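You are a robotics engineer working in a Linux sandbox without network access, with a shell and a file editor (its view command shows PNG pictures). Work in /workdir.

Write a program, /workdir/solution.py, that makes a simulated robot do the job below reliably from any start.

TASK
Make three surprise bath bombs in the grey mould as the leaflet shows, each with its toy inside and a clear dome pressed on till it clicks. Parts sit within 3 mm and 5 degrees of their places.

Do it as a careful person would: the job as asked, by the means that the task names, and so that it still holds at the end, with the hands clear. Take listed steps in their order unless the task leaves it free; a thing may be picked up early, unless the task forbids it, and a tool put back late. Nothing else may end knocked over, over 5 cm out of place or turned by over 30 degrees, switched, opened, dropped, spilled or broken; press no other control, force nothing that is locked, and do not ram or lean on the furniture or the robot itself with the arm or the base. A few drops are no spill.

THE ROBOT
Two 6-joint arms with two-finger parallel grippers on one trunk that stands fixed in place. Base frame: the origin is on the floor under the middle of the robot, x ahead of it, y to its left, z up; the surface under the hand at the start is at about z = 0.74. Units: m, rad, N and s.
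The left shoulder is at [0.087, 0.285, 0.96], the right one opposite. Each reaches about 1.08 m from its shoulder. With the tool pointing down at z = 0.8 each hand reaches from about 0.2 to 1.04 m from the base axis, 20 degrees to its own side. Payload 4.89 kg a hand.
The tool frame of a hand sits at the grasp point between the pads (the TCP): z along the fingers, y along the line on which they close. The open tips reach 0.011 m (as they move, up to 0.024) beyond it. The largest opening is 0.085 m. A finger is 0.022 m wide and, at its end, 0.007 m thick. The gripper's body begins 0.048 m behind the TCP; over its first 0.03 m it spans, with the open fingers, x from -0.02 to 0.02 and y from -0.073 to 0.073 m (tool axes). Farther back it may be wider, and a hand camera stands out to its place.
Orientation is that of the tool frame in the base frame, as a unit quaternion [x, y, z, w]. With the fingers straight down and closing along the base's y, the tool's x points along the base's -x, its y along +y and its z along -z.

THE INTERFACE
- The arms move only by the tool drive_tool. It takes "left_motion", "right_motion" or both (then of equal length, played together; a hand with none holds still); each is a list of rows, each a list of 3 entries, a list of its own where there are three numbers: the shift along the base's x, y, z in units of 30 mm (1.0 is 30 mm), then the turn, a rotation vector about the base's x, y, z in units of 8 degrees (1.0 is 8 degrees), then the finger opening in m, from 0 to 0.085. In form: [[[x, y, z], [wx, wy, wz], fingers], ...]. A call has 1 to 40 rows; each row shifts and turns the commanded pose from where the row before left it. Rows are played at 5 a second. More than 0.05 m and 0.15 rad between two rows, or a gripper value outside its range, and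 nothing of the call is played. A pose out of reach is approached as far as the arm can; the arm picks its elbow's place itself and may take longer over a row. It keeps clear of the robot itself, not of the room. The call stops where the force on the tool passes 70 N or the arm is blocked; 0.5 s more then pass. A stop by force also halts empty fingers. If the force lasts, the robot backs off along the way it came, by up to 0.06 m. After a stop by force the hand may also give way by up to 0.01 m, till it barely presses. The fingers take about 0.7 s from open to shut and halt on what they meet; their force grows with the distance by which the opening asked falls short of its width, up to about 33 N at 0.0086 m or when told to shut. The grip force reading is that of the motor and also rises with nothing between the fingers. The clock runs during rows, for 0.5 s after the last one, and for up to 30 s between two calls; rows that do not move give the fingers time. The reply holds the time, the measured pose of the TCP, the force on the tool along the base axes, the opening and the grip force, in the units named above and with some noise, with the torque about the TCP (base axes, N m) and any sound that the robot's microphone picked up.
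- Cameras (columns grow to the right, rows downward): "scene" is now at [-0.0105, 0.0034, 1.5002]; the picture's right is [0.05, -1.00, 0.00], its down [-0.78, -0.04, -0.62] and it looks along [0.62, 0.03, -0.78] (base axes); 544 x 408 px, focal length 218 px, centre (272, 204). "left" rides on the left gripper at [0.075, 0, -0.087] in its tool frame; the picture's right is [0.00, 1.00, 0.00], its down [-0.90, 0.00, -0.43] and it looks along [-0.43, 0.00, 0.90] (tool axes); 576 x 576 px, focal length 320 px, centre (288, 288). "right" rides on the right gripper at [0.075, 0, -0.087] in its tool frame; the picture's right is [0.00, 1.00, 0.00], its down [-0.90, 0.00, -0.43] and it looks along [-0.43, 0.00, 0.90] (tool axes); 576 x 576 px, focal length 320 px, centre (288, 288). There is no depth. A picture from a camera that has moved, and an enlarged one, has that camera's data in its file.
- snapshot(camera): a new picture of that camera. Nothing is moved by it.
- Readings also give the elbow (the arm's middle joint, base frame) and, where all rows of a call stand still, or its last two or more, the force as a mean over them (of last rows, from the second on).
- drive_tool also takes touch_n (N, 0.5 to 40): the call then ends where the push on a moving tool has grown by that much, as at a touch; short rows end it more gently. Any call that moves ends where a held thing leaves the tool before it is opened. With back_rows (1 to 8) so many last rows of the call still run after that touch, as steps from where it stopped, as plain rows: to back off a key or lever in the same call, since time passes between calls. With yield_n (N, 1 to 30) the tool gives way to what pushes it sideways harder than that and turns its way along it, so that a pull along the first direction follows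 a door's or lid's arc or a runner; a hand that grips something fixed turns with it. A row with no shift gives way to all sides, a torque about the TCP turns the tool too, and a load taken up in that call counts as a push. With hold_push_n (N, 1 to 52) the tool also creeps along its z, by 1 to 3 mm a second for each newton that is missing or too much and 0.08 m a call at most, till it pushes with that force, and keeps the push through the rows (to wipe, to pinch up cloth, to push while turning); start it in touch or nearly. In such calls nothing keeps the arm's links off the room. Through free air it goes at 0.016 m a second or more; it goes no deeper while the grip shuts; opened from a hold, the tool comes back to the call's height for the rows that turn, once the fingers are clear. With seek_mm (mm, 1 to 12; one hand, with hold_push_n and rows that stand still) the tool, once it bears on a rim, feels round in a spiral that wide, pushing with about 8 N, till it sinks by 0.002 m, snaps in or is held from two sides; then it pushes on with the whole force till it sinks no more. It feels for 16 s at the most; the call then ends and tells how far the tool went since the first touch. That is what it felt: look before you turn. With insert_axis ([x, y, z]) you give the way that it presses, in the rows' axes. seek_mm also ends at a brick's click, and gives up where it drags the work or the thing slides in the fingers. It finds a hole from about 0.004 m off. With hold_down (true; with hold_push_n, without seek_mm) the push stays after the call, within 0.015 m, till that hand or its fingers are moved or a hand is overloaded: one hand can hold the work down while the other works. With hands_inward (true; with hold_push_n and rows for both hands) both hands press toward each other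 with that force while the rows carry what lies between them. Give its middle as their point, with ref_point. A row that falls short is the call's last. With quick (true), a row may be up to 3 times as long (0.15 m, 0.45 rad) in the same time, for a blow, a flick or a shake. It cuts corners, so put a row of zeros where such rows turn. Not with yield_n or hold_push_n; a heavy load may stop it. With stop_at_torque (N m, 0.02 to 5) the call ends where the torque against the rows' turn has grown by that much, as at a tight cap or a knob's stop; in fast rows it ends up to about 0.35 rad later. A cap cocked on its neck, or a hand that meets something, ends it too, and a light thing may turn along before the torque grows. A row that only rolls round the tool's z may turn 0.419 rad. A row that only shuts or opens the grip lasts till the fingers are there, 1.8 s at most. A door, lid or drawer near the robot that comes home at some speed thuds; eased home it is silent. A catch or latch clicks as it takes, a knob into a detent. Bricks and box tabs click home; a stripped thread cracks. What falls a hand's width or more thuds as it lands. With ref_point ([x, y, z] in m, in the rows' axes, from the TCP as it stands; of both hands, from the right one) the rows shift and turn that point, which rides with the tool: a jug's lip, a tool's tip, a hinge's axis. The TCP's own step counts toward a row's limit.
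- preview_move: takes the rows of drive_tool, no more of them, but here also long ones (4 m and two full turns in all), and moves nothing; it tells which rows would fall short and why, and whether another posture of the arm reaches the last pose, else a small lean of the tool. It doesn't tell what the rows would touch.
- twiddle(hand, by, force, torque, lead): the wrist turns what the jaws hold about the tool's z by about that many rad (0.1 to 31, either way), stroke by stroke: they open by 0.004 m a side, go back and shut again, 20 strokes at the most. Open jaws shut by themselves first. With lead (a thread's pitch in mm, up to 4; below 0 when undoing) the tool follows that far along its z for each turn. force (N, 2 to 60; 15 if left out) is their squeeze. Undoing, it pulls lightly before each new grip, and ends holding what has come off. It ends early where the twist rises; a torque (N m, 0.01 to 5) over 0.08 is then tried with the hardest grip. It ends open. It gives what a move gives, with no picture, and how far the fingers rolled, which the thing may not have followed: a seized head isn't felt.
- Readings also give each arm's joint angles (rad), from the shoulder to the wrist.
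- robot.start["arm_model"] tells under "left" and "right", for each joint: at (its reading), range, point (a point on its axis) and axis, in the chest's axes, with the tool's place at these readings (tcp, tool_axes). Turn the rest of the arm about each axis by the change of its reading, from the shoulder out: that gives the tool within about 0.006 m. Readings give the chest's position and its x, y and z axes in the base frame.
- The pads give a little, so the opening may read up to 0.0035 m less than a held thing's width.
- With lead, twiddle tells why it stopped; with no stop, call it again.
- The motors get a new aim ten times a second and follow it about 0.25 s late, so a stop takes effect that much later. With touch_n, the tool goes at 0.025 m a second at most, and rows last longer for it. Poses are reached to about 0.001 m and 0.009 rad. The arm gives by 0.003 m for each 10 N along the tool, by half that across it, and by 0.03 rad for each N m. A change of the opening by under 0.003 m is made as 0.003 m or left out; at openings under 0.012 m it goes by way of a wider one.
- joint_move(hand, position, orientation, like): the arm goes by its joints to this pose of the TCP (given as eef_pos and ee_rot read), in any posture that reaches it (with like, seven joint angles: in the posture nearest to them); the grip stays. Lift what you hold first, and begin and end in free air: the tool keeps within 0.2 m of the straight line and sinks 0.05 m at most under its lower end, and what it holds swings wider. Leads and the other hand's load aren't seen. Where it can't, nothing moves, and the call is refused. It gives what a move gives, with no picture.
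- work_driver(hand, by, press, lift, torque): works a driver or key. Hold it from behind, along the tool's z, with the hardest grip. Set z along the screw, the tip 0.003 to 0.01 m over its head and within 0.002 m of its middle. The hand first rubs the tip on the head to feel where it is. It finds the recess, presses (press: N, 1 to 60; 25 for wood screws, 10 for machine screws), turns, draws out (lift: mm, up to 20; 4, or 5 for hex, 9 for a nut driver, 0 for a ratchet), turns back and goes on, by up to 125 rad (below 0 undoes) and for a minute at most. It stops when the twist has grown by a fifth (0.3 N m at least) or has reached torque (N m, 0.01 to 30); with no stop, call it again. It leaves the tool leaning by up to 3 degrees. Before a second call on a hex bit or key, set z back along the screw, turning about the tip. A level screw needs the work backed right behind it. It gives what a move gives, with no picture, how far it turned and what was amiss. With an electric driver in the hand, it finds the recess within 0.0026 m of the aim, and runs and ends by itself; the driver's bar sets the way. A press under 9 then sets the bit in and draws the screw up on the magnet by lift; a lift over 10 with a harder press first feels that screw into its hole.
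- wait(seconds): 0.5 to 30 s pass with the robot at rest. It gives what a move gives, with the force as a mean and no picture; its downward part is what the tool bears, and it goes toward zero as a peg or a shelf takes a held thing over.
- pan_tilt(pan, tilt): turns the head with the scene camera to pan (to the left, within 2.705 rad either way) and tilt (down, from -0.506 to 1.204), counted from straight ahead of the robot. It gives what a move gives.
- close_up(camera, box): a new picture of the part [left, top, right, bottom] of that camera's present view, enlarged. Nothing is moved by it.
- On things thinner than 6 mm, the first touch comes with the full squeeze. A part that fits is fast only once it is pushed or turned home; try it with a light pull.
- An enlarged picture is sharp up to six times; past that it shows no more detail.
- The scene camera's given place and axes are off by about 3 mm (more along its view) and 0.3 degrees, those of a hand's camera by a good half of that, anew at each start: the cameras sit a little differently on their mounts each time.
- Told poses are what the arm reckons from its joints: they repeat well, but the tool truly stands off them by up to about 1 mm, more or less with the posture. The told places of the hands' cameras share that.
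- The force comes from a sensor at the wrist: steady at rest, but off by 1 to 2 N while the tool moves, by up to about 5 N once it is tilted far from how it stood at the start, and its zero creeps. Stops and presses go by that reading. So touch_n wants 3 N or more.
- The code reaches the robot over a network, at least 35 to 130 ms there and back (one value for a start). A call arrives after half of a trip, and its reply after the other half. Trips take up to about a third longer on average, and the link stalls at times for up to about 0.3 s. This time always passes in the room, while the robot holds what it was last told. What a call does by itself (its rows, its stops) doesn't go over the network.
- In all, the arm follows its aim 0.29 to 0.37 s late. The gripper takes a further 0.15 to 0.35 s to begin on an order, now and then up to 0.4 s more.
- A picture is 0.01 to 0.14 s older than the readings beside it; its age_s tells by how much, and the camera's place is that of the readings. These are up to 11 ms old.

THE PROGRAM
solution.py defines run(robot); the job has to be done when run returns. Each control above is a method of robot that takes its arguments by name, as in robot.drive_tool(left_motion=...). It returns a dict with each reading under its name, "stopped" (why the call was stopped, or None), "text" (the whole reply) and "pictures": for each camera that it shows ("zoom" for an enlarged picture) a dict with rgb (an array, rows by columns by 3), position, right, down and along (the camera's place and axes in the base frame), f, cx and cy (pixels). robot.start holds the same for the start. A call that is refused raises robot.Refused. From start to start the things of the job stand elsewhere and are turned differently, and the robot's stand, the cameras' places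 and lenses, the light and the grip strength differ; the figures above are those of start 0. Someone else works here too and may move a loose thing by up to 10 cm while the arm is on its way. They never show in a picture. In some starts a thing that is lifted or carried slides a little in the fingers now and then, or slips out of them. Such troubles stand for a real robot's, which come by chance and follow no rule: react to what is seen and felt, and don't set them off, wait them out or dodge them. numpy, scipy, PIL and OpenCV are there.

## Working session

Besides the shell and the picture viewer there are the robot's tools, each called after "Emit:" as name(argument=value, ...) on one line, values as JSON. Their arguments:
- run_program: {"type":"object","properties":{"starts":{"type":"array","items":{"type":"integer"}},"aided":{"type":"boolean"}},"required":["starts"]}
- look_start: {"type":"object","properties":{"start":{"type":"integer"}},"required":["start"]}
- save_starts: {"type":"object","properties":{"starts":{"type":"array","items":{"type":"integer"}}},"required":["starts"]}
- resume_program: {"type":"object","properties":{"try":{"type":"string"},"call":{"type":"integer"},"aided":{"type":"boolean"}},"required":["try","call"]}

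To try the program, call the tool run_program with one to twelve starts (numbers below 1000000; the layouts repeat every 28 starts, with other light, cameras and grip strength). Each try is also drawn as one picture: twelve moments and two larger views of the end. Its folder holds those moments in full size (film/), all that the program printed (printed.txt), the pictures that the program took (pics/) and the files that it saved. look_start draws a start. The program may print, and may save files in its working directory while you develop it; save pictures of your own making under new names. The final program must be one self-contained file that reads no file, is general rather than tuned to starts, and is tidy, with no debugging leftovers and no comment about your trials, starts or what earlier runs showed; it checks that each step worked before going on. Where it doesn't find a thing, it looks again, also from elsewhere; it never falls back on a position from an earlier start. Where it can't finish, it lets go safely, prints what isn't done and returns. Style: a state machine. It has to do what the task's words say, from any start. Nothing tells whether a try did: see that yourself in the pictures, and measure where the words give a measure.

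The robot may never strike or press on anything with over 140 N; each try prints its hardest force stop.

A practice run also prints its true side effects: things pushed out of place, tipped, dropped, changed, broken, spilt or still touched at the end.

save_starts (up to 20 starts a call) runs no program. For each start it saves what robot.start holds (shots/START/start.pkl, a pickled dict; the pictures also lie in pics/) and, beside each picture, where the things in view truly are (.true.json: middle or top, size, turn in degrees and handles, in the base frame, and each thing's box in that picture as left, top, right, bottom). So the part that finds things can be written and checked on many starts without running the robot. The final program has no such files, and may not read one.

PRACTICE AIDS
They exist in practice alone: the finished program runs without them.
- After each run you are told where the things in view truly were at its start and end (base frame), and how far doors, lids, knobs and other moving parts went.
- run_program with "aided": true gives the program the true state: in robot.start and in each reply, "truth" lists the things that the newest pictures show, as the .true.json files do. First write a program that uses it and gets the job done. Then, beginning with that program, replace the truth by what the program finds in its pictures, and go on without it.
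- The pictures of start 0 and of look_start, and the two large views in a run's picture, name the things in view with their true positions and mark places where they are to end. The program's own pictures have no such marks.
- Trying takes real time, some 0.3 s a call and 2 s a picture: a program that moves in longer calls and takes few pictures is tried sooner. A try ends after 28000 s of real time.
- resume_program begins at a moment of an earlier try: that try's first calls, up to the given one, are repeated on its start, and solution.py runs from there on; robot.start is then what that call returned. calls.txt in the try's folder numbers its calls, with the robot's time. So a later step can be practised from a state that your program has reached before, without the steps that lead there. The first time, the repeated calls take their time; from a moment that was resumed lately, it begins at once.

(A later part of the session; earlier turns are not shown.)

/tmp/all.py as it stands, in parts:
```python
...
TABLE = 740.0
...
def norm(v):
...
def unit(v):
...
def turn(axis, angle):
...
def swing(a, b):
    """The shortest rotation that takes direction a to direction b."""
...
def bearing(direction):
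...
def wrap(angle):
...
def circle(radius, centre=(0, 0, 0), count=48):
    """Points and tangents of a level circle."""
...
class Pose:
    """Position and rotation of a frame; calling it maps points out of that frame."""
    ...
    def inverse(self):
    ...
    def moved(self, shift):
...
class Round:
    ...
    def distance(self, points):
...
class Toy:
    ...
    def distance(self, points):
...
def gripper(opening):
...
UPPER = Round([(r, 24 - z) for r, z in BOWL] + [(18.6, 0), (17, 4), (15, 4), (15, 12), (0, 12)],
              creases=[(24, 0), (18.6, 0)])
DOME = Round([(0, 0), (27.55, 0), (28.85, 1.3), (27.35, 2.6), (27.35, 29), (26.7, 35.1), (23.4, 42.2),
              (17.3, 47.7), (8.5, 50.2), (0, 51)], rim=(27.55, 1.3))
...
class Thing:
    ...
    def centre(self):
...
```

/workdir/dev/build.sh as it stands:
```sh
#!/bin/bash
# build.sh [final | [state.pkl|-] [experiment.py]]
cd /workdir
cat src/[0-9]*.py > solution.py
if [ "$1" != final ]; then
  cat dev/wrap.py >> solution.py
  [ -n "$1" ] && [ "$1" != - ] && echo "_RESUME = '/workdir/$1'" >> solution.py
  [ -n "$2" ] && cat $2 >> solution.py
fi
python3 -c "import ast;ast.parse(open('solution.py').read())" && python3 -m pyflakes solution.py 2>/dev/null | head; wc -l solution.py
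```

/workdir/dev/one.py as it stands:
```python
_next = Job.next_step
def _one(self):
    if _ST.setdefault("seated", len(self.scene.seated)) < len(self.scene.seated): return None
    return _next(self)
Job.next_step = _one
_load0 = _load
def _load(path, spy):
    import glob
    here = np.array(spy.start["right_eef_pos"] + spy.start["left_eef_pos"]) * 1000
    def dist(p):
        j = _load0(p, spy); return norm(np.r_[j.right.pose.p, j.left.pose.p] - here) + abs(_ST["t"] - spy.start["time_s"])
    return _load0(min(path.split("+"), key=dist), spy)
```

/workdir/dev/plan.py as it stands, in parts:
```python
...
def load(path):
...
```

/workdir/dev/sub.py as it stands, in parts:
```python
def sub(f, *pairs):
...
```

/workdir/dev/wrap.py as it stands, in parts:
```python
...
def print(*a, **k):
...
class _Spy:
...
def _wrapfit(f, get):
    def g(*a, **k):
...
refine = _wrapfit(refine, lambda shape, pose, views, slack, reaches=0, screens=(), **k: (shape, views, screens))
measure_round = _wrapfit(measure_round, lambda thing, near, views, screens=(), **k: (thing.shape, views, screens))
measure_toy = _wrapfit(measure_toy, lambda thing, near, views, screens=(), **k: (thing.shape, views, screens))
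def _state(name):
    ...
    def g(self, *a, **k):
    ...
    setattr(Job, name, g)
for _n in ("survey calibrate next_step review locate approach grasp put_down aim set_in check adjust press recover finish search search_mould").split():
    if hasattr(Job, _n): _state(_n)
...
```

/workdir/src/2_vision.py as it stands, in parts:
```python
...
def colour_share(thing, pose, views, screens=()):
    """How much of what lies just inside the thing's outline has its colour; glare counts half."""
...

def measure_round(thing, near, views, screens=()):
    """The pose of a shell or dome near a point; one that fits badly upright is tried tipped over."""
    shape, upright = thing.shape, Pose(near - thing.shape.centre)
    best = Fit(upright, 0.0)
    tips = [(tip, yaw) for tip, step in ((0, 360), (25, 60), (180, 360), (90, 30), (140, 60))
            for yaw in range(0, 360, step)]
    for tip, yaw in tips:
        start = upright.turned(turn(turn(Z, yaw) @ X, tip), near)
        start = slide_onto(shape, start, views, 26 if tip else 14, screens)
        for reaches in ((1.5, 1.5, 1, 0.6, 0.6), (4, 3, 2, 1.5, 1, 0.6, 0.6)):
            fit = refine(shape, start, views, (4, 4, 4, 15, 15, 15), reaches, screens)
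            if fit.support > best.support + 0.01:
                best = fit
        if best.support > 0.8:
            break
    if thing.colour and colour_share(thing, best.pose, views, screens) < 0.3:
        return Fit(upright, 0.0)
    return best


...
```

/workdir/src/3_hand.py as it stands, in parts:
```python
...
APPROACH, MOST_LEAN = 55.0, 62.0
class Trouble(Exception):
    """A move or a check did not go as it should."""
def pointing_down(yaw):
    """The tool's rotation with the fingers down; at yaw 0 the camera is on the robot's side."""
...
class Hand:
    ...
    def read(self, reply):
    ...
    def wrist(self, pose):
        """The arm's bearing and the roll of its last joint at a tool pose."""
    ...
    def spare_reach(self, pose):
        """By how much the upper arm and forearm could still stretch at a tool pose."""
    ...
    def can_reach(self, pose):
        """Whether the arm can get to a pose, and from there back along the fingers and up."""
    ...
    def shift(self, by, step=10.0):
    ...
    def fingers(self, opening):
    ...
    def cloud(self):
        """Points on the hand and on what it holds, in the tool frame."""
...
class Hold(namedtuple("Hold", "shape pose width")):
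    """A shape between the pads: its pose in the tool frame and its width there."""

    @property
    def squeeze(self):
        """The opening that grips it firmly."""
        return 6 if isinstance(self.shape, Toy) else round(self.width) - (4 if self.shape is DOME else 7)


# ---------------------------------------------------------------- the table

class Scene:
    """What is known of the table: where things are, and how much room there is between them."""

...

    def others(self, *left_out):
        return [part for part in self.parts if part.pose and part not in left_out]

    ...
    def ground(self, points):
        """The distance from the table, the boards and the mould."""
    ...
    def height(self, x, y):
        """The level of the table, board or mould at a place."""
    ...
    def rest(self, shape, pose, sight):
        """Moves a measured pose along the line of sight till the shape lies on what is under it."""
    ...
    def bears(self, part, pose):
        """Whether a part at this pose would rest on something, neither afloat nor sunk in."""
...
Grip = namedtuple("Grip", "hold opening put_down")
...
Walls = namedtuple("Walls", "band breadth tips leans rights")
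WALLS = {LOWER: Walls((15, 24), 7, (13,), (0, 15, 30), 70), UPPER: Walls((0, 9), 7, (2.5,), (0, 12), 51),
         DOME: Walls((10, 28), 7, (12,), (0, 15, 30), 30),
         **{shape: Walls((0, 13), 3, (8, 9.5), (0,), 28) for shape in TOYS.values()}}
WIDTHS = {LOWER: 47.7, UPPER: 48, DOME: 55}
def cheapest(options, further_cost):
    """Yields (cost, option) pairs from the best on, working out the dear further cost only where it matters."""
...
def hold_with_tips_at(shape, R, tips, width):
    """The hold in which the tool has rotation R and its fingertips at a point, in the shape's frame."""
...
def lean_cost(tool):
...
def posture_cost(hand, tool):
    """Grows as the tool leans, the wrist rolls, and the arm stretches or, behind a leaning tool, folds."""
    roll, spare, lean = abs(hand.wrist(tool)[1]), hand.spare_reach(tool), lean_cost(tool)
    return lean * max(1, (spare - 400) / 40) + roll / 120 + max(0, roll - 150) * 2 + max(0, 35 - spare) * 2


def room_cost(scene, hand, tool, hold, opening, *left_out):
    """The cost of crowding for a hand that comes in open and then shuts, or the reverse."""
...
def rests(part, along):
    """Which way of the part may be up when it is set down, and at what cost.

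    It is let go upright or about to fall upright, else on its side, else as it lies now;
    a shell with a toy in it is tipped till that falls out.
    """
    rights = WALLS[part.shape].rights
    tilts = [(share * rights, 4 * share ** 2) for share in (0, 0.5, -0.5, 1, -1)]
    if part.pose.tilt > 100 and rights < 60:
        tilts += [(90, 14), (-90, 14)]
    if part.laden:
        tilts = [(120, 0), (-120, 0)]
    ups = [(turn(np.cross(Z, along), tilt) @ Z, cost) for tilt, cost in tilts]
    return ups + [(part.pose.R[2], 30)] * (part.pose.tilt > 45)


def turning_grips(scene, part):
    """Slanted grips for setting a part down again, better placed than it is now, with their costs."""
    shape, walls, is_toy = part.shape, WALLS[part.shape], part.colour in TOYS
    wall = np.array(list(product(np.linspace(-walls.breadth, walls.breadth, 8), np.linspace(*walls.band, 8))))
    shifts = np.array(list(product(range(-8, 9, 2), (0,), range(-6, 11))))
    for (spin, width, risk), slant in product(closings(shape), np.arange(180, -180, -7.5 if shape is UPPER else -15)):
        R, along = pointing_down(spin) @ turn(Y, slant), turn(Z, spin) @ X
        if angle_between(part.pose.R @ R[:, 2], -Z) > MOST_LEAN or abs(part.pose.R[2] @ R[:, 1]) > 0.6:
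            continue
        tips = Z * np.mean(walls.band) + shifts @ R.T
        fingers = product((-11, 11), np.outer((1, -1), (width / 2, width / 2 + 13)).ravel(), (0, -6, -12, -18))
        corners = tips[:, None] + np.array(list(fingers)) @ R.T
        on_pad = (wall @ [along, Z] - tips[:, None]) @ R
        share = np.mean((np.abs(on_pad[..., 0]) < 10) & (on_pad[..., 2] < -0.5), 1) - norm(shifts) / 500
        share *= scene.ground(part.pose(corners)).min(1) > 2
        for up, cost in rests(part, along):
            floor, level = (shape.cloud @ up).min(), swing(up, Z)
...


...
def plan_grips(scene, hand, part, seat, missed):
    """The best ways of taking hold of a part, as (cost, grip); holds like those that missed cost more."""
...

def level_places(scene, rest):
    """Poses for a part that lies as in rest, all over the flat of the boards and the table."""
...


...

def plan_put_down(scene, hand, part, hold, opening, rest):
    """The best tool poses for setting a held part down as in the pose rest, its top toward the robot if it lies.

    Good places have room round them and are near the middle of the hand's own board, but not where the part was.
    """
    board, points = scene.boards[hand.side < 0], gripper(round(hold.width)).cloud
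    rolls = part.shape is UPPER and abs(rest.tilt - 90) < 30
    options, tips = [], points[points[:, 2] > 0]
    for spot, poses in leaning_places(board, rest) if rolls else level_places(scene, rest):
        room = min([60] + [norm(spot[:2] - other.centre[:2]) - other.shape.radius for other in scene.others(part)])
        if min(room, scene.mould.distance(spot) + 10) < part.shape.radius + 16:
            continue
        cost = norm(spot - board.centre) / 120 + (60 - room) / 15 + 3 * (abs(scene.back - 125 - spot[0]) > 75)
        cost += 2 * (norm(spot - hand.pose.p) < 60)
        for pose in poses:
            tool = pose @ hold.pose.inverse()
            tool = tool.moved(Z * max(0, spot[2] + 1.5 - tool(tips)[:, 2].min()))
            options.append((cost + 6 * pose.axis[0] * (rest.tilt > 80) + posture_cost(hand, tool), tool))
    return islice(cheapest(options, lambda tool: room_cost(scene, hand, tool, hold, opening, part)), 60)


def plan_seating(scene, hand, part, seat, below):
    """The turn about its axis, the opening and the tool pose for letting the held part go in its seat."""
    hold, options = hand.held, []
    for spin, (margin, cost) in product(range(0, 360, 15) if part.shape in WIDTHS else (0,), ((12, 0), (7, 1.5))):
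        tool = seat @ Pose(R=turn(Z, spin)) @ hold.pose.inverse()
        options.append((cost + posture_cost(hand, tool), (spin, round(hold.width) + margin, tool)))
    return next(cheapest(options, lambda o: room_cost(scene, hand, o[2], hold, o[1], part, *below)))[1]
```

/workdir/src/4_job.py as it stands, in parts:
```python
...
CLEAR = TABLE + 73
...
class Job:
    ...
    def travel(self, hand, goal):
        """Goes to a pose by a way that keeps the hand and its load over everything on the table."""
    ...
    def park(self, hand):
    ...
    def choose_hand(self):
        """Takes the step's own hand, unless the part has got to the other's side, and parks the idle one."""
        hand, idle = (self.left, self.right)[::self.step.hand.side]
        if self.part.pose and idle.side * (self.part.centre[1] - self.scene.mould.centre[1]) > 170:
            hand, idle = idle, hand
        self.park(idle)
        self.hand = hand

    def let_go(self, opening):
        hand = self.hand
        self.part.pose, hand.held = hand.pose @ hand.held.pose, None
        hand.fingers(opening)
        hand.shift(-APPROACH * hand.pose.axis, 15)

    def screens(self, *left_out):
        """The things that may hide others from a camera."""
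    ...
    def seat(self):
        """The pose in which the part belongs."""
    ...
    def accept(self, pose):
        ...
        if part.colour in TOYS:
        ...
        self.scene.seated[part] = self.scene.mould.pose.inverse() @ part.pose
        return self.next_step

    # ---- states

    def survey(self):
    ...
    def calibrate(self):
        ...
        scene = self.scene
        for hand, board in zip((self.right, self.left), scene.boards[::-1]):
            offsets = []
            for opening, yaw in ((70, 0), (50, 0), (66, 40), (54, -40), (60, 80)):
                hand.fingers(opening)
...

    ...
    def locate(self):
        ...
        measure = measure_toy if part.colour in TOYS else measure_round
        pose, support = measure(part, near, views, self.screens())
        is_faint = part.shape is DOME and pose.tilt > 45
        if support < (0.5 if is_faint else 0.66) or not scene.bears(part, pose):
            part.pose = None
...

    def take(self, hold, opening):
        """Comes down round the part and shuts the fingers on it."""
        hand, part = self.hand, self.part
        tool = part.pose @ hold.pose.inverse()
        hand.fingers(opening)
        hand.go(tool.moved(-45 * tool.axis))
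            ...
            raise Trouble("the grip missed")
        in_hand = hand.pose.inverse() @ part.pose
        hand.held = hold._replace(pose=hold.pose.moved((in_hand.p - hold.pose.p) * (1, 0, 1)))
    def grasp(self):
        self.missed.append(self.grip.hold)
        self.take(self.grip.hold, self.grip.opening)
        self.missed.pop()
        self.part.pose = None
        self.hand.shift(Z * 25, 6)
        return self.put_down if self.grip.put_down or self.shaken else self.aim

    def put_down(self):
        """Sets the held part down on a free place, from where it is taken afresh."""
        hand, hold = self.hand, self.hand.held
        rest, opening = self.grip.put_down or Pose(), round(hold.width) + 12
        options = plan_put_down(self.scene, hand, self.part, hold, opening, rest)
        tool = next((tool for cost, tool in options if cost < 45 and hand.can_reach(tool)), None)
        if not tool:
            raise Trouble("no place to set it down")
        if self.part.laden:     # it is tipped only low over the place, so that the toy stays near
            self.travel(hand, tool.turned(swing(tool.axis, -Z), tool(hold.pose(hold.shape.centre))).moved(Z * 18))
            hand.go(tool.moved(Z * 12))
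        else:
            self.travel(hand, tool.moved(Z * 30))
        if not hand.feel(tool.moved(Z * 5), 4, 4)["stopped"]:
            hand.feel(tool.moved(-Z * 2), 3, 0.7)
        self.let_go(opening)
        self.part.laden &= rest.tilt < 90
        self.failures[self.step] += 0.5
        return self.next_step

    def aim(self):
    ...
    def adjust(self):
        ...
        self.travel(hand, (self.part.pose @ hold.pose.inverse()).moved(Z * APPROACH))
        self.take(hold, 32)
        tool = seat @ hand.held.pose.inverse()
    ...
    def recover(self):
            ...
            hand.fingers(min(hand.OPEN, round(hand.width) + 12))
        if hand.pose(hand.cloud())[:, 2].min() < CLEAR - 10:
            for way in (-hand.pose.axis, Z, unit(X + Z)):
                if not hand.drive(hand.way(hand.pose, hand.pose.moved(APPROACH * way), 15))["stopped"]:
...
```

```bash
cd /workdir; cp -r src /tmp/src_062; cat dev/sub.py; cat dev/t_ball.py | head -30; tail -40 runs/061_start178/log.txt | cut -c1-200; ls runs/061_start178/pics | tail -12; sed -n 264,277p src/2_vision.py
```

```text
def sub(f, *pairs):
    f="/workdir/src/"+f if "/" not in f else f
    s=open(f).read()
    for a,b in pairs:
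        assert s.count(a)==1, (f, a, s.count(a))
        s=s.replace(a,b)
    open(f,"w").write(s)
from lib import *
import re
BALL = Round(BOWL + [(r, 48 - z) for r, z in BOWL[::-1]], creases=[(24, 24)])
def zooms(run):
    "log fits with their zoom picture, matched by order of close_up calls"
    calls=open(run+'/calls.txt').read().splitlines()
    return calls
def view_of(path,offset):
    j=json.load(open(path[:-4]+'.json')); j['rgb']=cv2.imread(path)[...,::-1].copy()
    right,down,along=(np.array(j[k]) for k in ('right','down','along'))
    R=np.transpose([-0.9*down-0.43*along,right,-0.43*down+0.9*along]); u,_,vt=np.linalg.svd(R); R=u@vt
    return View(j,Pose(np.array(j['position'])*1000-R@Hand.CAMERA,R),85,offset)
if __name__=='__main__':
  ims=[]
  for run in sorted(glob.glob('/workdir/runs/031*')+glob.glob('/workdir/runs/028*')):
    L=open(run+'/log.txt').read().splitlines(); Zs=sorted(glob.glob(run+'/pics/*zoom.png'))
    off=[np.array(x.split(),float) for x in re.findall(r'\[([^\]]*)\]',[l for l in L if 'offsets' in l][0])[:2]][1]
    out=[]
    for i,l in enumerate(L):
        if 'CHECK dome' in l:
            f=[x for x in L[i:i+4] if 'Round' in x][0]
            p=np.array(re.search(r'Round \[([^\]]*)\]',f).group(1).split(),float)
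            jpg=cv2.imread(glob.glob(run+'/'+re.search(r'f\d\d\d',f).group(0)+'*')[0])
            best=None
            for z in Zs:
                j=json.load(open(z[:-4]+'.json')); e=np.array(j['position'])*1000
                if abs(e[2]-935.5)<3 and 80<norm((e-p)[:2])<100:
                    v=view_of(z,off); d=np.abs(v.rgb[...,::-1]*255-jpg).mean() if jpg.shape==v.rgb.shape else 999
                    if best is None or d<best[0]: best=(d,v)
            v=best[1]; start=Pose((p[0],p[1],747.5))
 841 #395 RECOVER yellow upper shell w 85.1
 841 #395 LOCATE yellow upper shell w 85.1
 841 #395 SEARCH yellow upper shell w 85.1
 885 #413 PRINT yellow upper shell: not found
 885 #413 RECOVER yellow upper shell w 85.1
 885 #413 LOCATE purple upper shell w 85.1
 895 #417    fit f007 Round [664.7 320.  747.6] t0.4 y-0.4 s1.00 err [-0.4  0.   0.6] true t0 y-90.0
 895 #417 REVIEW purple upper shell w 85.1
 900 #418 LOCATE fish w 85.1
 909 #422    fit f008 Toy [619.  -80.4 758.7] t1.1 y59.8 s0.93 err [-0.2 -0.3 -0.8] true t0 y60.0
 909 #422    off [ 0.5  0.9 -0.7] -0.0 1.1 cam [ 0.9  0.2 -0.6] [('lower', 761, 0), ('tiny ', 770, 0)]
 909 #422 LOCATE frog w 85.1
 916 #426    fit f009 Toy [619.2  -0.7 760.1] t0.2 y59.2 s0.93 err [-0.7  0.3  0.6] true t0 y59.0
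 916 #426    off [0.7 0.6 0.6] -0.6 0.2 cam [ 0.9  0.2 -0.6] [('lower', 761, 0), ('tiny ', 770, 0)]
 925 #427 LOCATE white upper shell w 85.1
 936 #431    fit f010 Round [ 618.5 -161.6  771.1] t0.7 y0.4 s0.98 err [-0.6  0.5  0.1] true t0 y160.0
 936 #431    off [ 0.4 -0.2 -0.4] -0.0 0.7 cam [ 3.3  0.7 -1.1] [('lower', 761, 0), ('upper', 783, 0)]
 936 #431 LOCATE purple upper shell w 85.1
 945 #435    fit f011 Round [664.6 319.8 747.4] t0.4 y-0.9 s1.00 err [-0.4 -0.1  0.4] true t0 y-90.0
 945 #435 APPROACH purple upper shell w 85.1
 948 #439    fit f012 Round [664.5 319.8 747.5] t0.0 y-0.9 s1.00 err [-0.5 -0.2  0.5] true t0 y-90.0
 948 #439 GRASP purple upper shell w 85.1
 948 #439    tool [664.5 319.8 771.2] lean 0 roll -4 open 62 width 48 room 0.0 
 960 #444 AIM purple upper shell w 48.1
 966 #446    fit f013 Mould [624.9 -81.4 740. ] t0.0 y90.0 s0.95 err [-0.1 -0.4 -0.3] true t0 y90.0
 966 #446    fit f014 Mould [624.9 -81.4 740. ] t0.0 y90.0 s0.95 err [-0.1 -0.4 -0.3] true t0 y90.0
 966 #447    fit f015 Round [644.9 -16.  813.7] t0.5 y-30.1 s1.00 err [-1.1  0.9 -0.3] true t0 y-119.0
 966 #447    fit f016 Round [644.9 -16.  813.7] t0.2 y-30.1 s1.00 err [-1.   0.9 -0.3] true t0 y-119.0
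 966 #447    fit f017 Toy [618.7  -0.7 759.5] t0.0 y59.4 s0.87 err [-1.3  0.3 -0. ] true t0 y59.0
 966 #447    fit f018 Round [618.3  -1.1 747.5] t0.0 y60.2 s0.98 err [-0.7 -0.1  0.2] true t0 y148.0
 966 #447 SET_IN purple upper shell w 48.1
 966 #447    goal [619.3  -1.7 795.9] aside [-0.3  0.3] lean 0.2 held [ 0.7  0.  24.4] planned [ 0.   0.  23.7]
 970 #449    drive [619.   -0.9 803.1] F [-0.1, 0.2, -0.3] w 48.1  
 974 #450    drive [619.4  -2.1 796.2] F [-0.5, 0.3, 2.6] w 48.1  
 977 #452 CHECK purple upper shell w 60.0
 981 #455    fit f019 Mould [624.1 -81.3 740. ] t0.0 y90.1 s0.97 err [-0.9 -0.3 -0.3] true t0 y90.0
 981 #455    fit f020 Mould [624.1 -81.3 740. ] t0.0 y90.1 s0.97 err [-0.9 -0.3 -0.3] true t0 y90.0
 981 #456    fit f021 Round [618.7  -1.9 771.4] t0.1 y60.9 s1.00 err [-0.2  0.1  0.4] true t0 y-118.0
 981 #456    off [ 0.7 -0.6 -0.1] 0.0 0.1 cam [ 3.3  0.7 -1.2] [('lower', 761, 0), ('upper', 783, 0)]
 981 #457 PRINT VERDICT BAD [('T', None), ('D', None)] | fish 1.0mm +0+0 | BAD [('U', None), ('D', None)] | frog 1.0mm -1+0 | BAD [('D', None)]
492_zoom.json
492_zoom.png
499_left.json
499_left.png
500_zoom.json
500_zoom.png
509_left.json
509_left.png
510_zoom.json
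510_zoom.png
511_scene.json
511_scene.png
def measure_toy(thing, near, views, screens=()):
    """The pose of a toy that may lie any way up, from its colour patch and then its edges."""
    shape, best = thing.shape, Fit(Pose(near - thing.shape.centre), 0.0)
    upright = (slide_onto(shape, Pose(near - shape.centre, turn(Z, yaw)), views, 8, screens)
               for yaw in range(0, 360, 20))
    for guesses in (*(toy_guesses(thing, near, views, leeway) for leeway in (0, 0.13, 0.26)), upright):
        for guess in guesses:
            fit = refine(shape, guess, views, (3, 3, 3, 15, 15, 15), (2, 1.5, 1, 1, 0.6, 0.6), screens)
            if fit.support > best.support and colour_share(thing, fit.pose, views, screens) > 0.3:
                best = fit
        if best.support > 0.85:
            break
    return best
```

```bash
cd /workdir; cat > /tmp/ed.py <<'EOF'
import sys; sys.path.insert(0,'dev')
from sub import sub
s=open('src/3_hand.py').read()
a=s.index('def level_places'); b=s.index('def plan_seating')
s=s[:a]+'''def plan_put_down(scene, hand, part, hold, opening, rest):
    """The best tool poses for setting a held part down as in the pose rest, its top toward the robot if it lies.

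    Good places are flat, have room round them and are near the middle of the hand's own board, but not where
    the part was.
    """
    points, ring = gripper(round(hold.width)).cloud, np.concatenate([circle(r, count=16)[0] for r in (15, 30)])
    options, tips = [], points[points[:, 2] > 0]
    for x, y in product(scene.back - np.arange(60, 221, 20), np.arange(-480, 481, 30)):
        spot = np.array([x, y, scene.height(x, y)])
        room = min([60] + [norm(spot[:2] - other.centre[:2]) - other.shape.radius for other in scene.others(part)])
        is_flat = np.ptp(scene.ground(spot + ring + Z * 3)) < 1 and spot[2] < TABLE + 9
        if not is_flat or min(room, scene.mould.distance(spot) + 10) < part.shape.radius + 16:
            continue
        cost = norm(spot - scene.board(hand).centre) / 120 + (60 - room) / 15 + 3 * (abs(scene.back - 125 - x) > 75)
        cost += 2 * (norm(spot - hand.pose.p) < 60)
        for pose in (Pose(spot, turn(Z, yaw)) @ rest for yaw in range(0, 360, 30)):
            tool = pose @ hold.pose.inverse()
            tool = tool.moved(Z * max(0, spot[2] + 1.5 - tool(tips)[:, 2].min()))
            options.append((cost + 6 * pose.axis[0] * (rest.tilt > 80) + posture_cost(hand, tool), tool))
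    return islice(cheapest(options, lambda tool: room_cost(scene, hand, tool, hold, opening, part)), 60)


def plan_meeting(scene, giver, taker):
    """The best ways for two hands to meet over the giver's board, as (giver's tool, taker's tool, taker's hold).

    The taker comes from the part's top, with its fingers between the giver's.
    """
    given, options = giver.held, []
    for yaw, rise, spin, half_turn in product(range(-45, 46, 15), (0, 15, 30), range(0, 360, 30), (0, 180)):
        axis = turn(Z, yaw) @ turn(X, taker.side * rise) @ Y * taker.side
        pose = Pose(scene.board(giver).centre + Z * 165, swing(Z, axis) @ turn(Z, spin))
        taken = hold_with_tips_at(given.shape, pointing_down(bearing(given.pose.R[1]) + half_turn),
                                  Z * WALLS[given.shape].tips[0], WIDTHS[given.shape])
        tools = pose @ given.pose.inverse(), pose @ taken.pose.inverse()
        options.append((sum(map(posture_cost, (giver, taker), tools)), (*tools, taken)))
    return islice(cheapest(options, lambda option: sum(
        room_cost(scene, hand, tool, given, hand.OPEN) for hand, tool in zip((giver, taker), option))), 20)


'''+s[b:]
open('src/3_hand.py','w').write(s)
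sub('3_hand.py',
('''UPPER: Walls((0, 9), 7, (2.5,), (0, 12), 51)''','''UPPER: Walls((0, 9), 7, (2.5,), (0, 12), 44)'''),
('''np.arange(180, -180, -7.5 if shape is UPPER else -15)''','''range(180, -180, -15)'''),
('''    It is let go upright or about to fall upright, else on its side, else as it lies now;
    a shell with a toy in it is tipped till that falls out.
''','''    It is let go upright or about to fall upright, else as it lies now, which for one that is upside down
    means that it can be handed over; a shell with a toy in it is tipped till that falls out.
'''),
('''    if part.pose.tilt > 100 and rights < 60:
        tilts += [(90, 14), (-90, 14)]
''',''),
('''    return ups + [(part.pose.R[2], 30)] * (part.pose.tilt > 45)
''','''    can_pass = part.shape in WIDTHS and part.pose.tilt > 130 and not part.laden
    return ups + [(part.pose.R[2], 10 if can_pass else 30)] * (part.pose.tilt > 45)
'''),
('''        return 6 if isinstance(self.shape, Toy) else round(self.width) - (4 if self.shape is DOME else 7)
''','''        return 6 if isinstance(self.shape, Toy) else round(self.width) - (4 if self.shape is DOME else 7)

    @property
    def offers_top(self):
        """Whether a shell or dome is held by its wall and points away from the hand."""
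        return self.shape in WIDTHS and abs(self.pose.axis[1]) < 0.2 and self.pose.axis[2] > 0.4
'''),
('''    def others(self, *left_out):''','''    def board(self, hand):
        return self.boards[hand.side < 0]

    def others(self, *left_out):'''),
('''    """Grows as the tool leans, the wrist rolls, and the arm stretches or, behind a leaning tool, folds."""
    roll, spare, lean = abs(hand.wrist(tool)[1]), hand.spare_reach(tool), lean_cost(tool)
    return lean * max(1, (spare - 400) / 40) + roll / 120 + max(0, roll - 150) * 2 + max(0, 35 - spare) * 2
''','''    """Grows as the tool leans, the wrist rolls or lies straight, and the arm stretches or folds behind a lean."""
    (swivel, roll), spare = hand.wrist(tool), hand.spare_reach(tool)
    straight = abs(tool.axis @ turn(Z, swivel) @ Y)
    cost = lean_cost(tool) * max(1, (spare - 400) / 40) + abs(roll) / 120 + max(0, abs(roll) - 150) * 2
    return cost + max(0, 35 - spare) * 2 + max(0, straight - 0.87) * 200
'''),
)
sub('4_job.py',
('''    @property
    def part(self):
        return self.step.part
''','''    @property
    def part(self):
        return self.step.part

    @property
    def other_hand(self):
        return self.right if self.hand is self.left else self.left
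'''),
('''        hand, idle = (self.left, self.right)[::self.step.hand.side]
        if self.part.pose and idle.side * (self.part.centre[1] - self.scene.mould.centre[1]) > 170:
            hand, idle = idle, hand
        self.park(idle)
        self.hand = hand
''','''        self.hand = self.step.hand
        if self.part.pose and self.hand.side * (self.part.centre[1] - self.scene.mould.centre[1]) < -170:
            self.hand = self.other_hand
        self.park(self.other_hand)
'''),
('''        for hand, board in zip((self.right, self.left), scene.boards[::-1]):
            offsets = []
''','''        for hand in (self.right, self.left):
            board, offsets = scene.board(hand), []
'''),
('''        self.hand.shift(Z * 25, 6)
        return self.put_down if self.grip.put_down or self.shaken else self.aim
''','''        self.hand.shift(Z * 25, 6)
        if self.grip.put_down and self.grip.put_down.tilt > 130 and self.hand.held.offers_top and not self.part.laden:
            return self.hand_over
        return self.put_down if self.grip.put_down or self.shaken else self.aim

    def hand_over(self):
        """Passes a part that lay upside down to the other hand, which takes it the right way up."""
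        giver, taker = self.hand, self.other_hand
        for _, (giving, taking, hold) in plan_meeting(self.scene, giver, taker):
            if giver.can_reach(giving) and taker.can_reach(taking):
                break
        else:
            raise Trouble("the hands cannot meet")
        self.travel(giver, giving)
        self.hand = taker
        self.travel(taker, taking.moved(-2 * APPROACH * taking.axis))
        self.take(giver.pose @ giver.held.pose, hold, round(hold.width) + 20)
        self.grip, giver.held = Grip(hold, taker.OPEN, None), None
        giver.fingers(round(hold.width) + 16)
        giver.shift(-APPROACH * giver.pose.axis, 15)
        self.park(giver)
        return self.put_down if self.shaken else self.aim
'''),
('''    def take(self, hold, opening):
        """Comes down round the part and shuts the fingers on it."""
        hand, part = self.hand, self.part
        tool = part.pose @ hold.pose.inverse()
''','''    def take(self, pose, hold, opening):
        """Comes in round the part, which is at this pose, and shuts the fingers on it."""
        hand, tool = self.hand, pose @ hold.pose.inverse()
'''),
('in_hand = hand.pose.inverse() @ part.pose','in_hand = hand.pose.inverse() @ pose'),
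('self.take(self.grip.hold, self.grip.opening)','self.take(self.part.pose, self.grip.hold, self.grip.opening)'),
('self.take(hold, 32)','self.take(self.part.pose, hold, 32)'),
('''        if hand.pose(hand.cloud())[:, 2].min() < CLEAR - 10:
''','''        if other.held or hand.pose(hand.cloud())[:, 2].min() < CLEAR - 10:
'''),
('''        hand = self.hand
        if hand.held:
            return self.put_down
''','''        hand, other = self.hand, self.other_hand
        if hand.held:
            return self.put_down
'''),
('''                    break
        return self.next_step

    def finish''','''                    break
        if other.held:
            self.park(hand)
            self.hand = other
            return self.put_down
        return self.next_step

    def finish'''),
("pose, support = measure(part, near, views, self.screens())","pose, support = measure(part, near, views, self.screens(), lambda pose: scene.bears(part, pose))"),
("if support < (0.5 if is_faint else 0.66) or not scene.bears(part, pose):","if support < (0.5 if is_faint else 0.66):"),
)
sub('2_vision.py',
("def measure_round(thing, near, views, screens=()):","def measure_round(thing, near, views, screens, is_possible):"),
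("(90, 30), (140, 60))","(90, 30), (140, 60), (160, 60))"),
("if fit.support > best.support + 0.01:","if fit.support > best.support + 0.01 and is_possible(fit.pose):"),
("def measure_toy(thing, near, views, screens=()):","def measure_toy(thing, near, views, screens, is_possible):"),
("            if fit.support > best.support and colour_share(thing, fit.pose, views, screens) > 0.3:\n                best = fit",
 "            if fit.support > best.support and is_possible(fit.pose):\n                best = fit if colour_share(thing, fit.pose, views, screens) > 0.3 else best"),
)
sub('dev/wrap.py',
("measure_round = _wrapfit(measure_round, lambda thing, near, views, screens=(), **k:","measure_round = _wrapfit(measure_round, lambda thing, near, views, screens=(), *a, **k:"),
("measure_toy = _wrapfit(measure_toy, lambda thing, near, views, screens=(), **k:","measure_toy = _wrapfit(measure_toy, lambda thing, near, views, screens=(), *a, **k:"),
("approach grasp put_down aim","approach grasp hand_over put_down aim"),
)
EOF
python3 /tmp/ed.py; cat dev/lib.py; cat > dev/t_meet.py <<'EOF'
from plan import *
job=load('runs/056_start178/state_318.pkl')
for k,p,ax in ((7,(599.5,384,771.5),(0,0.001,-1)),(7,(624.1,85.6,766.6),(0,.322,-.947)),(7,(505,230,766.8),(.335,0,-.942)),(9,(600,-350,798.5),(0,.001,-1)),(7,(690,300,771.5),(0,0.001,-1))):
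    s=job.steps[k]; job.step=s
    s.part.pose=Pose(p,swing(Z,unit(np.array(ax)))); print(p,s.part.pose.tilt)
    G=list(islice(plan_grips(job.scene,s.hand,s.part,job.seat(),[]),1)); c,g=G[0]; t=s.part.pose@g.hold.pose.inverse()
    print('  cost %.1f'%c,t.axis,'room %.1f'%room_cost(job.scene,s.hand,t,g.hold,g.opening,s.part),'down',g.put_down.tilt,g.hold.offers_top, g.hold.pose.p)
    s.hand.held=g.hold; o=job.right if s.hand is job.left else job.left; t0=time.time()
    for c,(a,b,h) in islice(plan_meeting(job.scene,s.hand,o),2): print('     %.1f'%c,a.p,a.axis*10,np.round(s.hand.wrist(a)),b.p,b.axis*10,np.round(o.wrist(b)),'%.1f s'%(time.time()-t0))
EOF
dev/build.sh; cd dev; python3 t_meet.py
```

```text
import sys,pickle,glob,time,json,os
sys.path.insert(0,'/workdir/dev')
from sheet import sheet
exec(compile(''.join(open(f).read() for f in sorted(glob.glob('/workdir/src/[0-9]*.py'))),'/tmp/all.py','exec'))
open('/tmp/all.py','w').write(''.join(open(f).read() for f in sorted(glob.glob('/workdir/src/[0-9]*.py'))))
np.set_printoptions(precision=2,suppress=True,linewidth=170)
STARTS=(0,1,3,4,5,6,7,8,9,10,11,12)
def data(s): return pickle.load(open(f'/workdir/data/{s}.pkl','rb'))
def mkview(p,offset=np.zeros(3),mask=True):
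    r=p['r']; h=p['hand']; tool=Pose(np.array(r[h+'_eef_pos'])*1000,Rotation.from_quat(r[h+'_ee_rot']).as_matrix())
    return View(p['pic'],tool,r[h+'_width']*1000 if mask else None,offset)
def draw(view,shape,pose,screens=(),im=None,scale=1,colour=(255,0,255)):
    if im is None: im=cv2.resize(np.uint8(view.rgb*255*(0.6+0.4*view.clear[...,None])),None,fx=scale,fy=scale)
    P,_=view.outline(shape,pose,screens)
    for p in (view.project(P)+.5)*scale-.5 if len(P) else []: cv2.circle(im,(int(p[0]*16),int(p[1]*16)),24,colour,-1,cv2.LINE_AA,4)
    return im
1900 solution.py
(599.5, 384, 771.5) 179.94270383045085
  cost 18.1 [ 0.  0. -1.] room 0.0 down 179.94270353591511 True [-0.    0.   10.71]
     27.3 [627.41 240.74 909.73] [-6.83 -6.83  2.59] [ 9. 20.] [603.9  217.23 918.64] [ 6.83  6.83 -2.59] [38. 62.] 0.5 s
     27.3 [627.41 240.74 909.73] [-6.83 -6.83  2.59] [ 9. 50.] [603.9  217.23 918.64] [ 6.83  6.83 -2.59] [38. 32.] 0.5 s
(624.1, 85.6, 766.6) 161.22088212206518
  cost 18.7 [ 0.07  0.07 -0.99] room 0.0 down 161.22088212122736 True [-1.16 -0.    9.87]
     22.6 [622.65 242.95 913.66] [-2.59 -9.66 -0.  ] [18.  0.] [614.17 211.3  918.64] [ 2.5   9.33 -2.59] [ 27. -74.] 0.3 s
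     22.7 [627.07 240.4  913.66] [-7.07 -7.07 -0.  ] [10.  0.] [603.9  217.23 918.64] [ 6.83  6.83 -2.59] [ 38. -88.] 0.3 s
(505, 230, 766.8) 160.42327443363283
  cost 18.3 [ 0.08  0.   -1.  ] room 0.0 down 160.42327443283182 True [1.16 0.   9.87]
     24.2 [623.37 242.78 913.19] [-3.83 -9.23  0.33] [ 16. 149.] [608.64 213.59 918.64] [ 4.83  8.37 -2.59] [ 32. -52.] 0.3 s
     24.7 [625.04 242.04 912.62] [-5.64 -8.23  0.73] [ 13. 133.] [603.9  217.23 918.64] [ 6.83  6.83 -2.59] [ 38. -43.] 0.3 s
(600, -350, 798.5) 179.94270383045085
  cost 18.2 [ 0.  0. -1.] room 0.0 down 179.94270353591511 True [-0.    0.   -9.08]
     27.4 [ 617.11 -345.29  914.85] [-2.5   9.33  2.59] [-26. -28.] [ 611.4  -323.98  920.77] [ 2.5  -9.33 -2.59] [-36. -57.] 0.5 s
     27.4 [ 619.38 -344.99  914.85] [-0.    9.66  2.59] [-29.  -5.] [ 619.38 -322.93  920.77] [ 0.   -9.66 -2.59] [-32. -82.] 0.5 s
(690, 300, 771.5) 179.94270383045085
  cost 19.7 [ 0.  0. -1.] room 1.2 down 179.94270353591511 True [-0.    0.   10.71]
     27.3 [627.41 240.74 909.73] [-6.83 -6.83  2.59] [ 9. 20.] [603.9  217.23 918.64] [ 6.83  6.83 -2.59] [38. 62.] 0.5 s
     27.3 [627.41 240.74 909.73] [-6.83 -6.83  2.59] [ 9. 50.] [603.9  217.23 918.64] [ 6.83  6.83 -2.59] [38. 32.] 0.5 s
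```

```bash
cd /workdir; ls runs/050_start114/*.pkl runs/045_start118/state_54*.pkl; dev/build.sh runs/056_start178/state_318.pkl+/workdir/runs/050_start114/state_440.pkl+/workdir/runs/045_start118/state_543.pkl dev/one.py
```

```text
runs/045_start118/state_543.pkl
runs/050_start114/state_317.pkl
runs/050_start114/state_324.pkl
runs/050_start114/state_330.pkl
runs/050_start114/state_336.pkl
runs/050_start114/state_362.pkl
runs/050_start114/state_366.pkl
runs/050_start114/state_370.pkl
runs/050_start114/state_381.pkl
runs/050_start114/state_387.pkl
runs/050_start114/state_392.pkl
runs/050_start114/state_396.pkl
runs/050_start114/state_400.pkl
runs/050_start114/state_420.pkl
runs/050_start114/state_440.pkl
runs/050_start114/state_460.pkl
runs/050_start114/state_480.pkl
runs/050_start114/state_500.pkl
runs/050_start114/state_520.pkl
runs/050_start114/state_540.pkl
runs/050_start114/state_560.pkl
runs/050_start114/state_577.pkl
1913 solution.py
```

Emit:
resume_program(try="056_start178", call=318, aided=true)

```text
start 178: the program ran to its end; ended at 887 s after 136 calls; force stops 0; side effects: none; picture: runs/063_start178/film.png
truly, at the start (base frame, m): three cup mould middle [0.625, -0.081, 0.749], turned 90.0 degrees; lower shell middle [0.575, 0.15, 0.761], turned -90.0 degrees; tiny toy duck middle [0.599, -0.377, 0.758], turned 139.0 degrees; upper shell middle [0.663, 0.172, 0.759], turned 176.0 degrees; lower shell middle [0.521, 0.334, 0.761], turned -48.0 degrees; tiny toy fish middle [0.562, -0.334, 0.758], turned 73.0 degrees; upper shell middle [0.664, 0.091, 0.757], turned -126.0 degrees; lower shell middle [0.563, 0.219, 0.761], turned 163.0 degrees; tiny toy frog middle [0.552, -0.398, 0.758], turned -166.0 degrees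; upper shell middle [0.665, 0.32, 0.759], turned -90.0 degrees; mould dome middle [0.66, -0.267, 0.773], turned -90.0 degrees; mould dome middle [0.66, -0.355, 0.773], turned -90.0 degrees; mould dome middle [0.668, -0.456, 0.773], turned -58.0 degrees; shell board middle [0.62, 0.235, 0.744], turned -90.0 degrees; kitchen scale tare button middle [0.767, 0.34, 0.759], slid to -0.0 (shut 0.0, open 0.002); kitchen scale middle [0.853, 0.395, 0.749], turned -90.0 degrees
truly, at the end (base frame, m): three cup mould middle [0.625, -0.081, 0.749], turned 90.0 degrees; lower shell middle [0.619, -0.161, 0.761], turned -75.0 degrees; upper shell middle [0.619, -0.162, 0.783], turned 160.0 degrees; lower shell middle [0.619, -0.082, 0.761], turned -77.0 degrees; upper shell middle [0.62, -0.081, 0.783], turned 128.0 degrees; lower shell middle [0.619, -0.001, 0.761], turned 148.0 degrees; tiny toy frog middle [0.62, -0.001, 0.77], turned 59.0 degrees; upper shell middle [0.665, 0.32, 0.759], turned -90.0 degrees; mould dome middle [0.66, -0.267, 0.773], turned -90.0 degrees; leaflet middle [0.832, -0.06, 0.873], turned -90.0 degrees; toy and dome board middle [0.62, -0.355, 0.744], turned -90.0 degrees; shell board middle [0.62, 0.235, 0.744], turned -90.0 degrees; strip and cover board middle [0.67, -0.322, 0.558], turned -90.0 degrees; measuring jug middle [0.815, -0.475, 0.812], turned -90.0 degrees
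truly, parts that move: kitchen scale tare button slides from 0 (shut) to 2 (open) mm: -0 at the start, -0 to -0 on the way, -0 at the end
724 yellow upper shell: it slipped out
787 yellow upper shell: the hands cannot meet
796 yellow upper shell: it slipped out
887 VERDICT BAD [('T', None), ('D', None)] | fish 1.0mm +0+0 | BAD [('D', None)] | frog 1.0mm -1+0 | BAD [('U', None), ('D', None)]
```

```bash
cd /workdir; grep -v "fit \|drive" runs/063_start178/log.txt | cut -c1-220 | head -70; grep -n preview runs/063_start178/calls.txt | tail -32 | cut -c1-200 | head -8
```

```text
 656 #318 LOCATE yellow upper shell w 60.5
 667 #323 APPROACH yellow upper shell w 85.1
 674 #327 GRASP yellow upper shell w 85.1
 674 #327    tool [618.3 239.9 782.1] lean 0 roll 5 open 60 width 48 room 0.0 turning
 686 #332 HAND_OVER yellow upper shell w 46.7
 722 #343 AIM yellow upper shell w 46.7
 724 #344 PRINT yellow upper shell: it slipped out
 724 #344 RECOVER yellow upper shell w 40.0
 730 #345 LOCATE yellow upper shell w 63.9
 730 #345 SEARCH yellow upper shell w 63.9
 770 #362 APPROACH yellow upper shell w 84.9
 776 #366 GRASP yellow upper shell w 84.9
 776 #366    tool [507.   51.4 775. ] lean 0 roll -5 open 60 width 48 room 0.0 turning
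 787 #371 HAND_OVER yellow upper shell w 47.6
 787 #411 PRINT yellow upper shell: the hands cannot meet
 787 #411 RECOVER yellow upper shell w 47.6
 787 #411 PUT_DOWN yellow upper shell w 47.6
 796 #413 PRINT yellow upper shell: it slipped out
 796 #413 RECOVER yellow upper shell w 40.5
 797 #414 LOCATE yellow upper shell w 40.5
 797 #414 SEARCH yellow upper shell w 40.5
 811 #421 APPROACH yellow upper shell w 85.1
 818 #425 GRASP yellow upper shell w 85.1
 818 #425    tool [612.  229.2 782.1] lean 0 roll 5 open 60 width 48 room 0.0 turning
 830 #430 HAND_OVER yellow upper shell w 47.6
 866 #441 AIM yellow upper shell w 47.6
 871 #444 SET_IN yellow upper shell w 47.6
 871 #444    goal [618.6 -81.2 794. ] aside [ 0.6 -0.4] lean 0.8 held [-0.4  0.3 22.6] planned [ 0.   0.  23.7]
 883 #449 CHECK yellow upper shell w 60.0
 887 #453    off [ 1.2 -0.5  0.2] 0.0 1.0 cam [ 0.9  0.2 -0.6] [('lower', 761, 0), ('upper', 783, 0)]
 887 #454 PRINT VERDICT BAD [('T', None), ('D', None)] | fish 1.0mm +0+0 | BAD [('D', None)] | frog 1.0mm -1+0 | BAD [('U', None), ('D', None)]
384:384 788.4 s preview_move
385:385 788.4 s preview_move
386:386 788.5 s preview_move
387:387 788.5 s preview_move
388:388 788.6 s preview_move
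389:389 788.7 s preview_move
390:390 788.8 s preview_move
391:391 788.8 s preview_move
```

```bash
cd /workdir; cat > /tmp/ed.py <<'EOF'
import sys; sys.path.insert(0,'dev')
from sub import sub
sub('4_job.py',
('''            if giver.can_reach(giving) and taker.can_reach(taking):
                break
        else:
            raise Trouble("the hands cannot meet")
        self.travel(giver, giving)
''','''            if giver.can_reach(giving):
                self.travel(giver, giving)
                if taker.can_reach(taking):
                    break
        else:
            raise Trouble("the hands cannot meet")
'''))
EOF
python3 /tmp/ed.py; ls runs/063_start178/film; sed -n '/HAND_OVER/,/RECOVER/p' runs/063_start178/log.txt | cut -c1-250 | head -12;  dev/build.sh runs/056_start178/state_318.pkl+/workdir/runs/050_start114/state_440.pkl+/workdir/runs/045_start118/state_543.pkl dev/one.py
```

```text
00_654s.png
01_695s.png
02_695s.png
03_735s.png
04_774s.png
05_774s.png
06_815s.png
07_815s.png
08_858s.png
09_887s.png
10_887s.png
11_887s.png
 686 #332 HAND_OVER yellow upper shell w 46.7
 708 #339    drive [604.9 216.6 917.4] F [-6.2, 1.6, -0.2] w 68.3  
 722 #343 AIM yellow upper shell w 46.7
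 724 #344    drive [612.8 160.5 901.6] F [-5.4, 1.6, 0.6] w 40.0 stopped in row 6 (right hand): the held thing left the tool; the commanded pose is now the measured one ['heard: thud']
 724 #344 PRINT yellow upper shell: it slipped out
 724 #344 RECOVER yellow upper shell w 40.0
 787 #371 HAND_OVER yellow upper shell w 47.6
 787 #411 PRINT yellow upper shell: the hands cannot meet
 787 #411 RECOVER yellow upper shell w 47.6
 830 #430 HAND_OVER yellow upper shell w 47.6
 852 #437    drive [603.5 217.8 918.8] F [-6.3, 1.6, 0.0] w 68.1  
 866 #441 AIM yellow upper shell w 47.6
1914 solution.py
```

Emit:
resume_program(try="050_start114", call=440, aided=true)

```text
start 114: the program ran to its end; ended at 1042 s after 53 calls; force stops 0; side effects: none; picture: runs/064_start114/film.png
truly, at the start (base frame, m): three cup mould middle [0.543, -0.018, 0.749], turned -84.0 degrees; lower shell middle [0.476, 0.187, 0.761], turned -90.0 degrees; tiny toy duck middle [0.625, -0.321, 0.752], turned 3.0 degrees; upper shell middle [0.578, 0.29, 0.759], turned 122.0 degrees; lower shell middle [0.534, 0.373, 0.761], turned 38.0 degrees; upper shell middle [0.561, 0.184, 0.759], turned -172.0 degrees; lower shell middle [0.495, 0.294, 0.761], turned -76.0 degrees; upper shell middle [0.426, 0.128, 0.752], turned -42.0 degrees; mould dome middle [0.526, -0.207, 0.773], turned 95.0 degrees; mould dome middle [0.554, -0.406, 0.773], turned -86.0 degrees; leaflet middle [0.732, -0.01, 0.873], turned -90.0 degrees; measuring jug middle [0.715, -0.425, 0.812], turned -90.0 degrees; kitchen scale tare button middle [0.667, 0.39, 0.759], slid to -0.0 (shut 0.0, open 0.002); shell board middle [0.498, 0.286, 0.744], turned -90.0 degrees; lamp head middle [0.954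, -0.43, 1.025], turned to 0.2 degrees (shut 0.0, open 45.0); toy and dome board middle [0.508, -0.321, 0.744], turned -86.0 degrees
truly, at the end (base frame, m): three cup mould middle [0.543, -0.018, 0.749], turned -84.0 degrees; lower shell middle [0.541, 0.063, 0.761], turned -94.0 degrees; upper shell middle [0.541, 0.064, 0.783], turned 114.0 degrees; lower shell middle [0.549, -0.018, 0.761], turned 0.0 degrees; tiny toy fish middle [0.549, -0.017, 0.77], turned -115.0 degrees; upper shell middle [0.561, 0.184, 0.759], turned -172.0 degrees; lower shell middle [0.557, -0.096, 0.761], turned -115.0 degrees; tiny toy frog middle [0.557, -0.096, 0.77], turned -114.0 degrees; upper shell middle [0.426, 0.128, 0.752], turned -42.0 degrees; mould dome middle [0.526, -0.207, 0.773], turned 95.0 degrees; mould dome middle [0.466, -0.305, 0.773], turned 165.0 degrees; leaflet middle [0.732, -0.01, 0.873], turned -90.0 degrees; shell board middle [0.498, 0.286, 0.744], turned -90.0 degrees; kitchen scale tare button middle [0.667, 0.39, 0.759], slid to -0.0 (shut 0.0, open 0.002); toy and dome board middle [0.508, -0.321, 0.744], turned -86.0 degrees
truly, parts that move: kitchen scale tare button slides from 0 (shut) to 2 (open) mm: -0 at the start, -0 to -0 on the way, -0 at the end; lamp head turns from 0 (shut) to 45 (open) degrees: 0.2 at the start, 0.2 to 0.2 on the way, 0.2 at the end
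1041 VERDICT duck 1.3mm +2+0 | BAD [('D', None)] | fish 0.4mm -1+0 | BAD [('U', None), ('D', None)] | frog 1.0mm +0+0 | BAD [('U', None), ('D', None)]
```

Emit:
resume_program(try="045_start118", call=543, aided=true)

```text
start 118: the program ran to its end; ended at 1222 s after 55 calls; force stops 0; side effects: none; picture: runs/065_start118/film.png
truly, at the start (base frame, m): three cup mould middle [0.64, 0.09, 0.749], turned -90.0 degrees; lower shell middle [0.531, 0.304, 0.761], turned 117.0 degrees; tiny toy duck middle [0.645, -0.055, 0.752], turned 90.0 degrees; upper shell middle [0.665, 0.385, 0.759], turned -90.0 degrees; lower shell middle [0.511, 0.486, 0.758], turned 70.0 degrees; tiny toy fish middle [0.561, -0.097, 0.758], turned 4.0 degrees; upper shell middle [0.676, 0.256, 0.759], turned -173.0 degrees; lower shell middle [0.525, 0.217, 0.754], turned 143.0 degrees; tiny toy frog middle [0.738, -0.28, 0.749], turned 102.0 degrees; upper shell middle [0.612, 0.451, 0.759], turned -106.0 degrees; mould dome middle [0.67, -0.152, 0.773], turned 55.0 degrees; mould dome middle [0.542, -0.157, 0.773], turned 179.0 degrees; mould dome middle [0.65, -0.299, 0.773], turned -89.0 degrees; toy and dome board middle [0.609, -0.212, 0.744], turned -89.0 degrees; shell board middle [0.62, 0.385, 0.744], turned -90.0 degrees; leaflet middle [0.832, 0.09, 0.873], turned -90.0 degrees
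truly, at the end (base frame, m): three cup mould middle [0.64, 0.091, 0.749], turned -90.0 degrees; lower shell middle [0.646, 0.171, 0.761], turned 103.0 degrees; upper shell middle [0.645, 0.171, 0.783], turned -121.0 degrees; lower shell middle [0.646, 0.091, 0.761], turned 51.0 degrees; upper shell middle [0.645, 0.091, 0.783], turned -85.0 degrees; lower shell middle [0.646, 0.011, 0.761], turned 128.0 degrees; upper shell middle [0.646, 0.012, 0.783], turned -145.0 degrees; mould dome middle [0.646, 0.011, 0.778], turned -175.0 degrees; mould dome middle [0.646, 0.171, 0.777], turned -161.0 degrees; mould dome middle [0.646, 0.091, 0.777], turned -57.0 degrees; leaflet middle [0.832, 0.09, 0.873], turned -90.0 degrees; toy and dome board middle [0.609, -0.212, 0.744], turned -89.0 degrees; strip and cover board middle [0.67, -0.172, 0.558], turned -90.0 degrees; measuring jug middle [0.815, -0.325, 0.812], turned -90.0 degrees; shell board middle [0.62, 0.385, 0.744], turned -90.0 degrees
truly, parts that move: kitchen scale tare button slides from 0 (shut) to 2 (open) mm: -0 at the start, -0 to -0 on the way, -0 at the end
1134 dome for the green cup: it slipped out
1221 VERDICT duck 1.0mm +1+0 | fish 1.4mm +3+0 | frog 1.0mm +1+0 | BAD [('D', (np.float64(1.2603470409813875e-10), 778, 0, -85.0, 'e'))]
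```

```bash
cd /workdir; for r in 064_start114 065_start118; do grep -v "fit \|drive" runs/$r/log.txt | cut -c1-170 | head -22; done
```

```text
 932 #440 LOCATE white upper shell w 59.6
 942 #445 APPROACH white upper shell w 85.2
 949 #449 GRASP white upper shell w 85.2
 949 #449    tool [493.1 299.6 782.1] lean 1 roll 1 open 60 width 48 room 0.0 turning
 961 #454 HAND_OVER white upper shell w 46.4
 996 #465 AIM white upper shell w 46.4
1001 #468 SET_IN white upper shell w 46.4
1001 #468    goal [541.9  62.3 794.5] aside [0.2 0.8] lean 1.9 held [ 2.5  0.3 22.9] planned [ 0.   0.  23.7]
1037 #488 CHECK white upper shell w 59.6
1041 #492    off [0.2 1.4 0.2] 0.0 1.4 cam [-0.8 -0.  -2. ] [('lower', 761, 0), ('upper', 783, 0)]
1041 #493 PRINT VERDICT duck 1.3mm +2+0 | BAD [('D', None)] | fish 0.4mm -1+0 | BAD [('U', None), ('D', None)] | frog 1.0mm +0+0 | BAD [('U', None), ('D', None)]
1080 #543 LOCATE dome for the green cup w 59.6
1080 #543 SEARCH dome for the green cup w 59.6
1097 #550 APPROACH dome for the green cup w 85.1
1114 #554 GRASP dome for the green cup w 85.1
1114 #554    tool [643.9 -58.8 783.3] lean 0 roll 21 open 67 width 55 room 0.0 turning
1125 #559 HAND_OVER dome for the green cup w 54.7
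1134 #561 PRINT dome for the green cup: it slipped out
1134 #561 RECOVER dome for the green cup w 51.3
1134 #561 LOCATE dome for the green cup w 51.3
1134 #561 SEARCH dome for the green cup w 51.3
1183 #576 APPROACH dome for the green cup w 85.1
1190 #580 GRASP dome for the green cup w 85.1
1190 #580    tool [565.2 158.9 779.1] lean 14 roll -0 open 69 width 55 room 0.0 
1201 #585 AIM dome for the green cup w 54.7
1205 #588 SET_IN dome for the green cup w 54.7
1205 #588    goal [646.5  11.2 785.4] aside [0.2 1.3] lean 0.2 held [ 0.6 -1.1 32.7] planned [ 0.   0.  31.9]
1218 #593 CHECK dome for the green cup w 67.6
1221 #597    off [ 0.6 -0.2  1.1] -0.0 0.5 cam [0.4 0.5 3. ] [('lower', 761, 0), ('upper', 783, 0), ('mould', 778, 0)]
1221 #598 PRINT VERDICT duck 1.0mm +1+0 | fish 1.4mm +3+0 | frog 1.0mm +1+0 | BAD [('D', (np.float64(1.2603470409813875e-10), 778, 0, -85.0, 'e'))]
```

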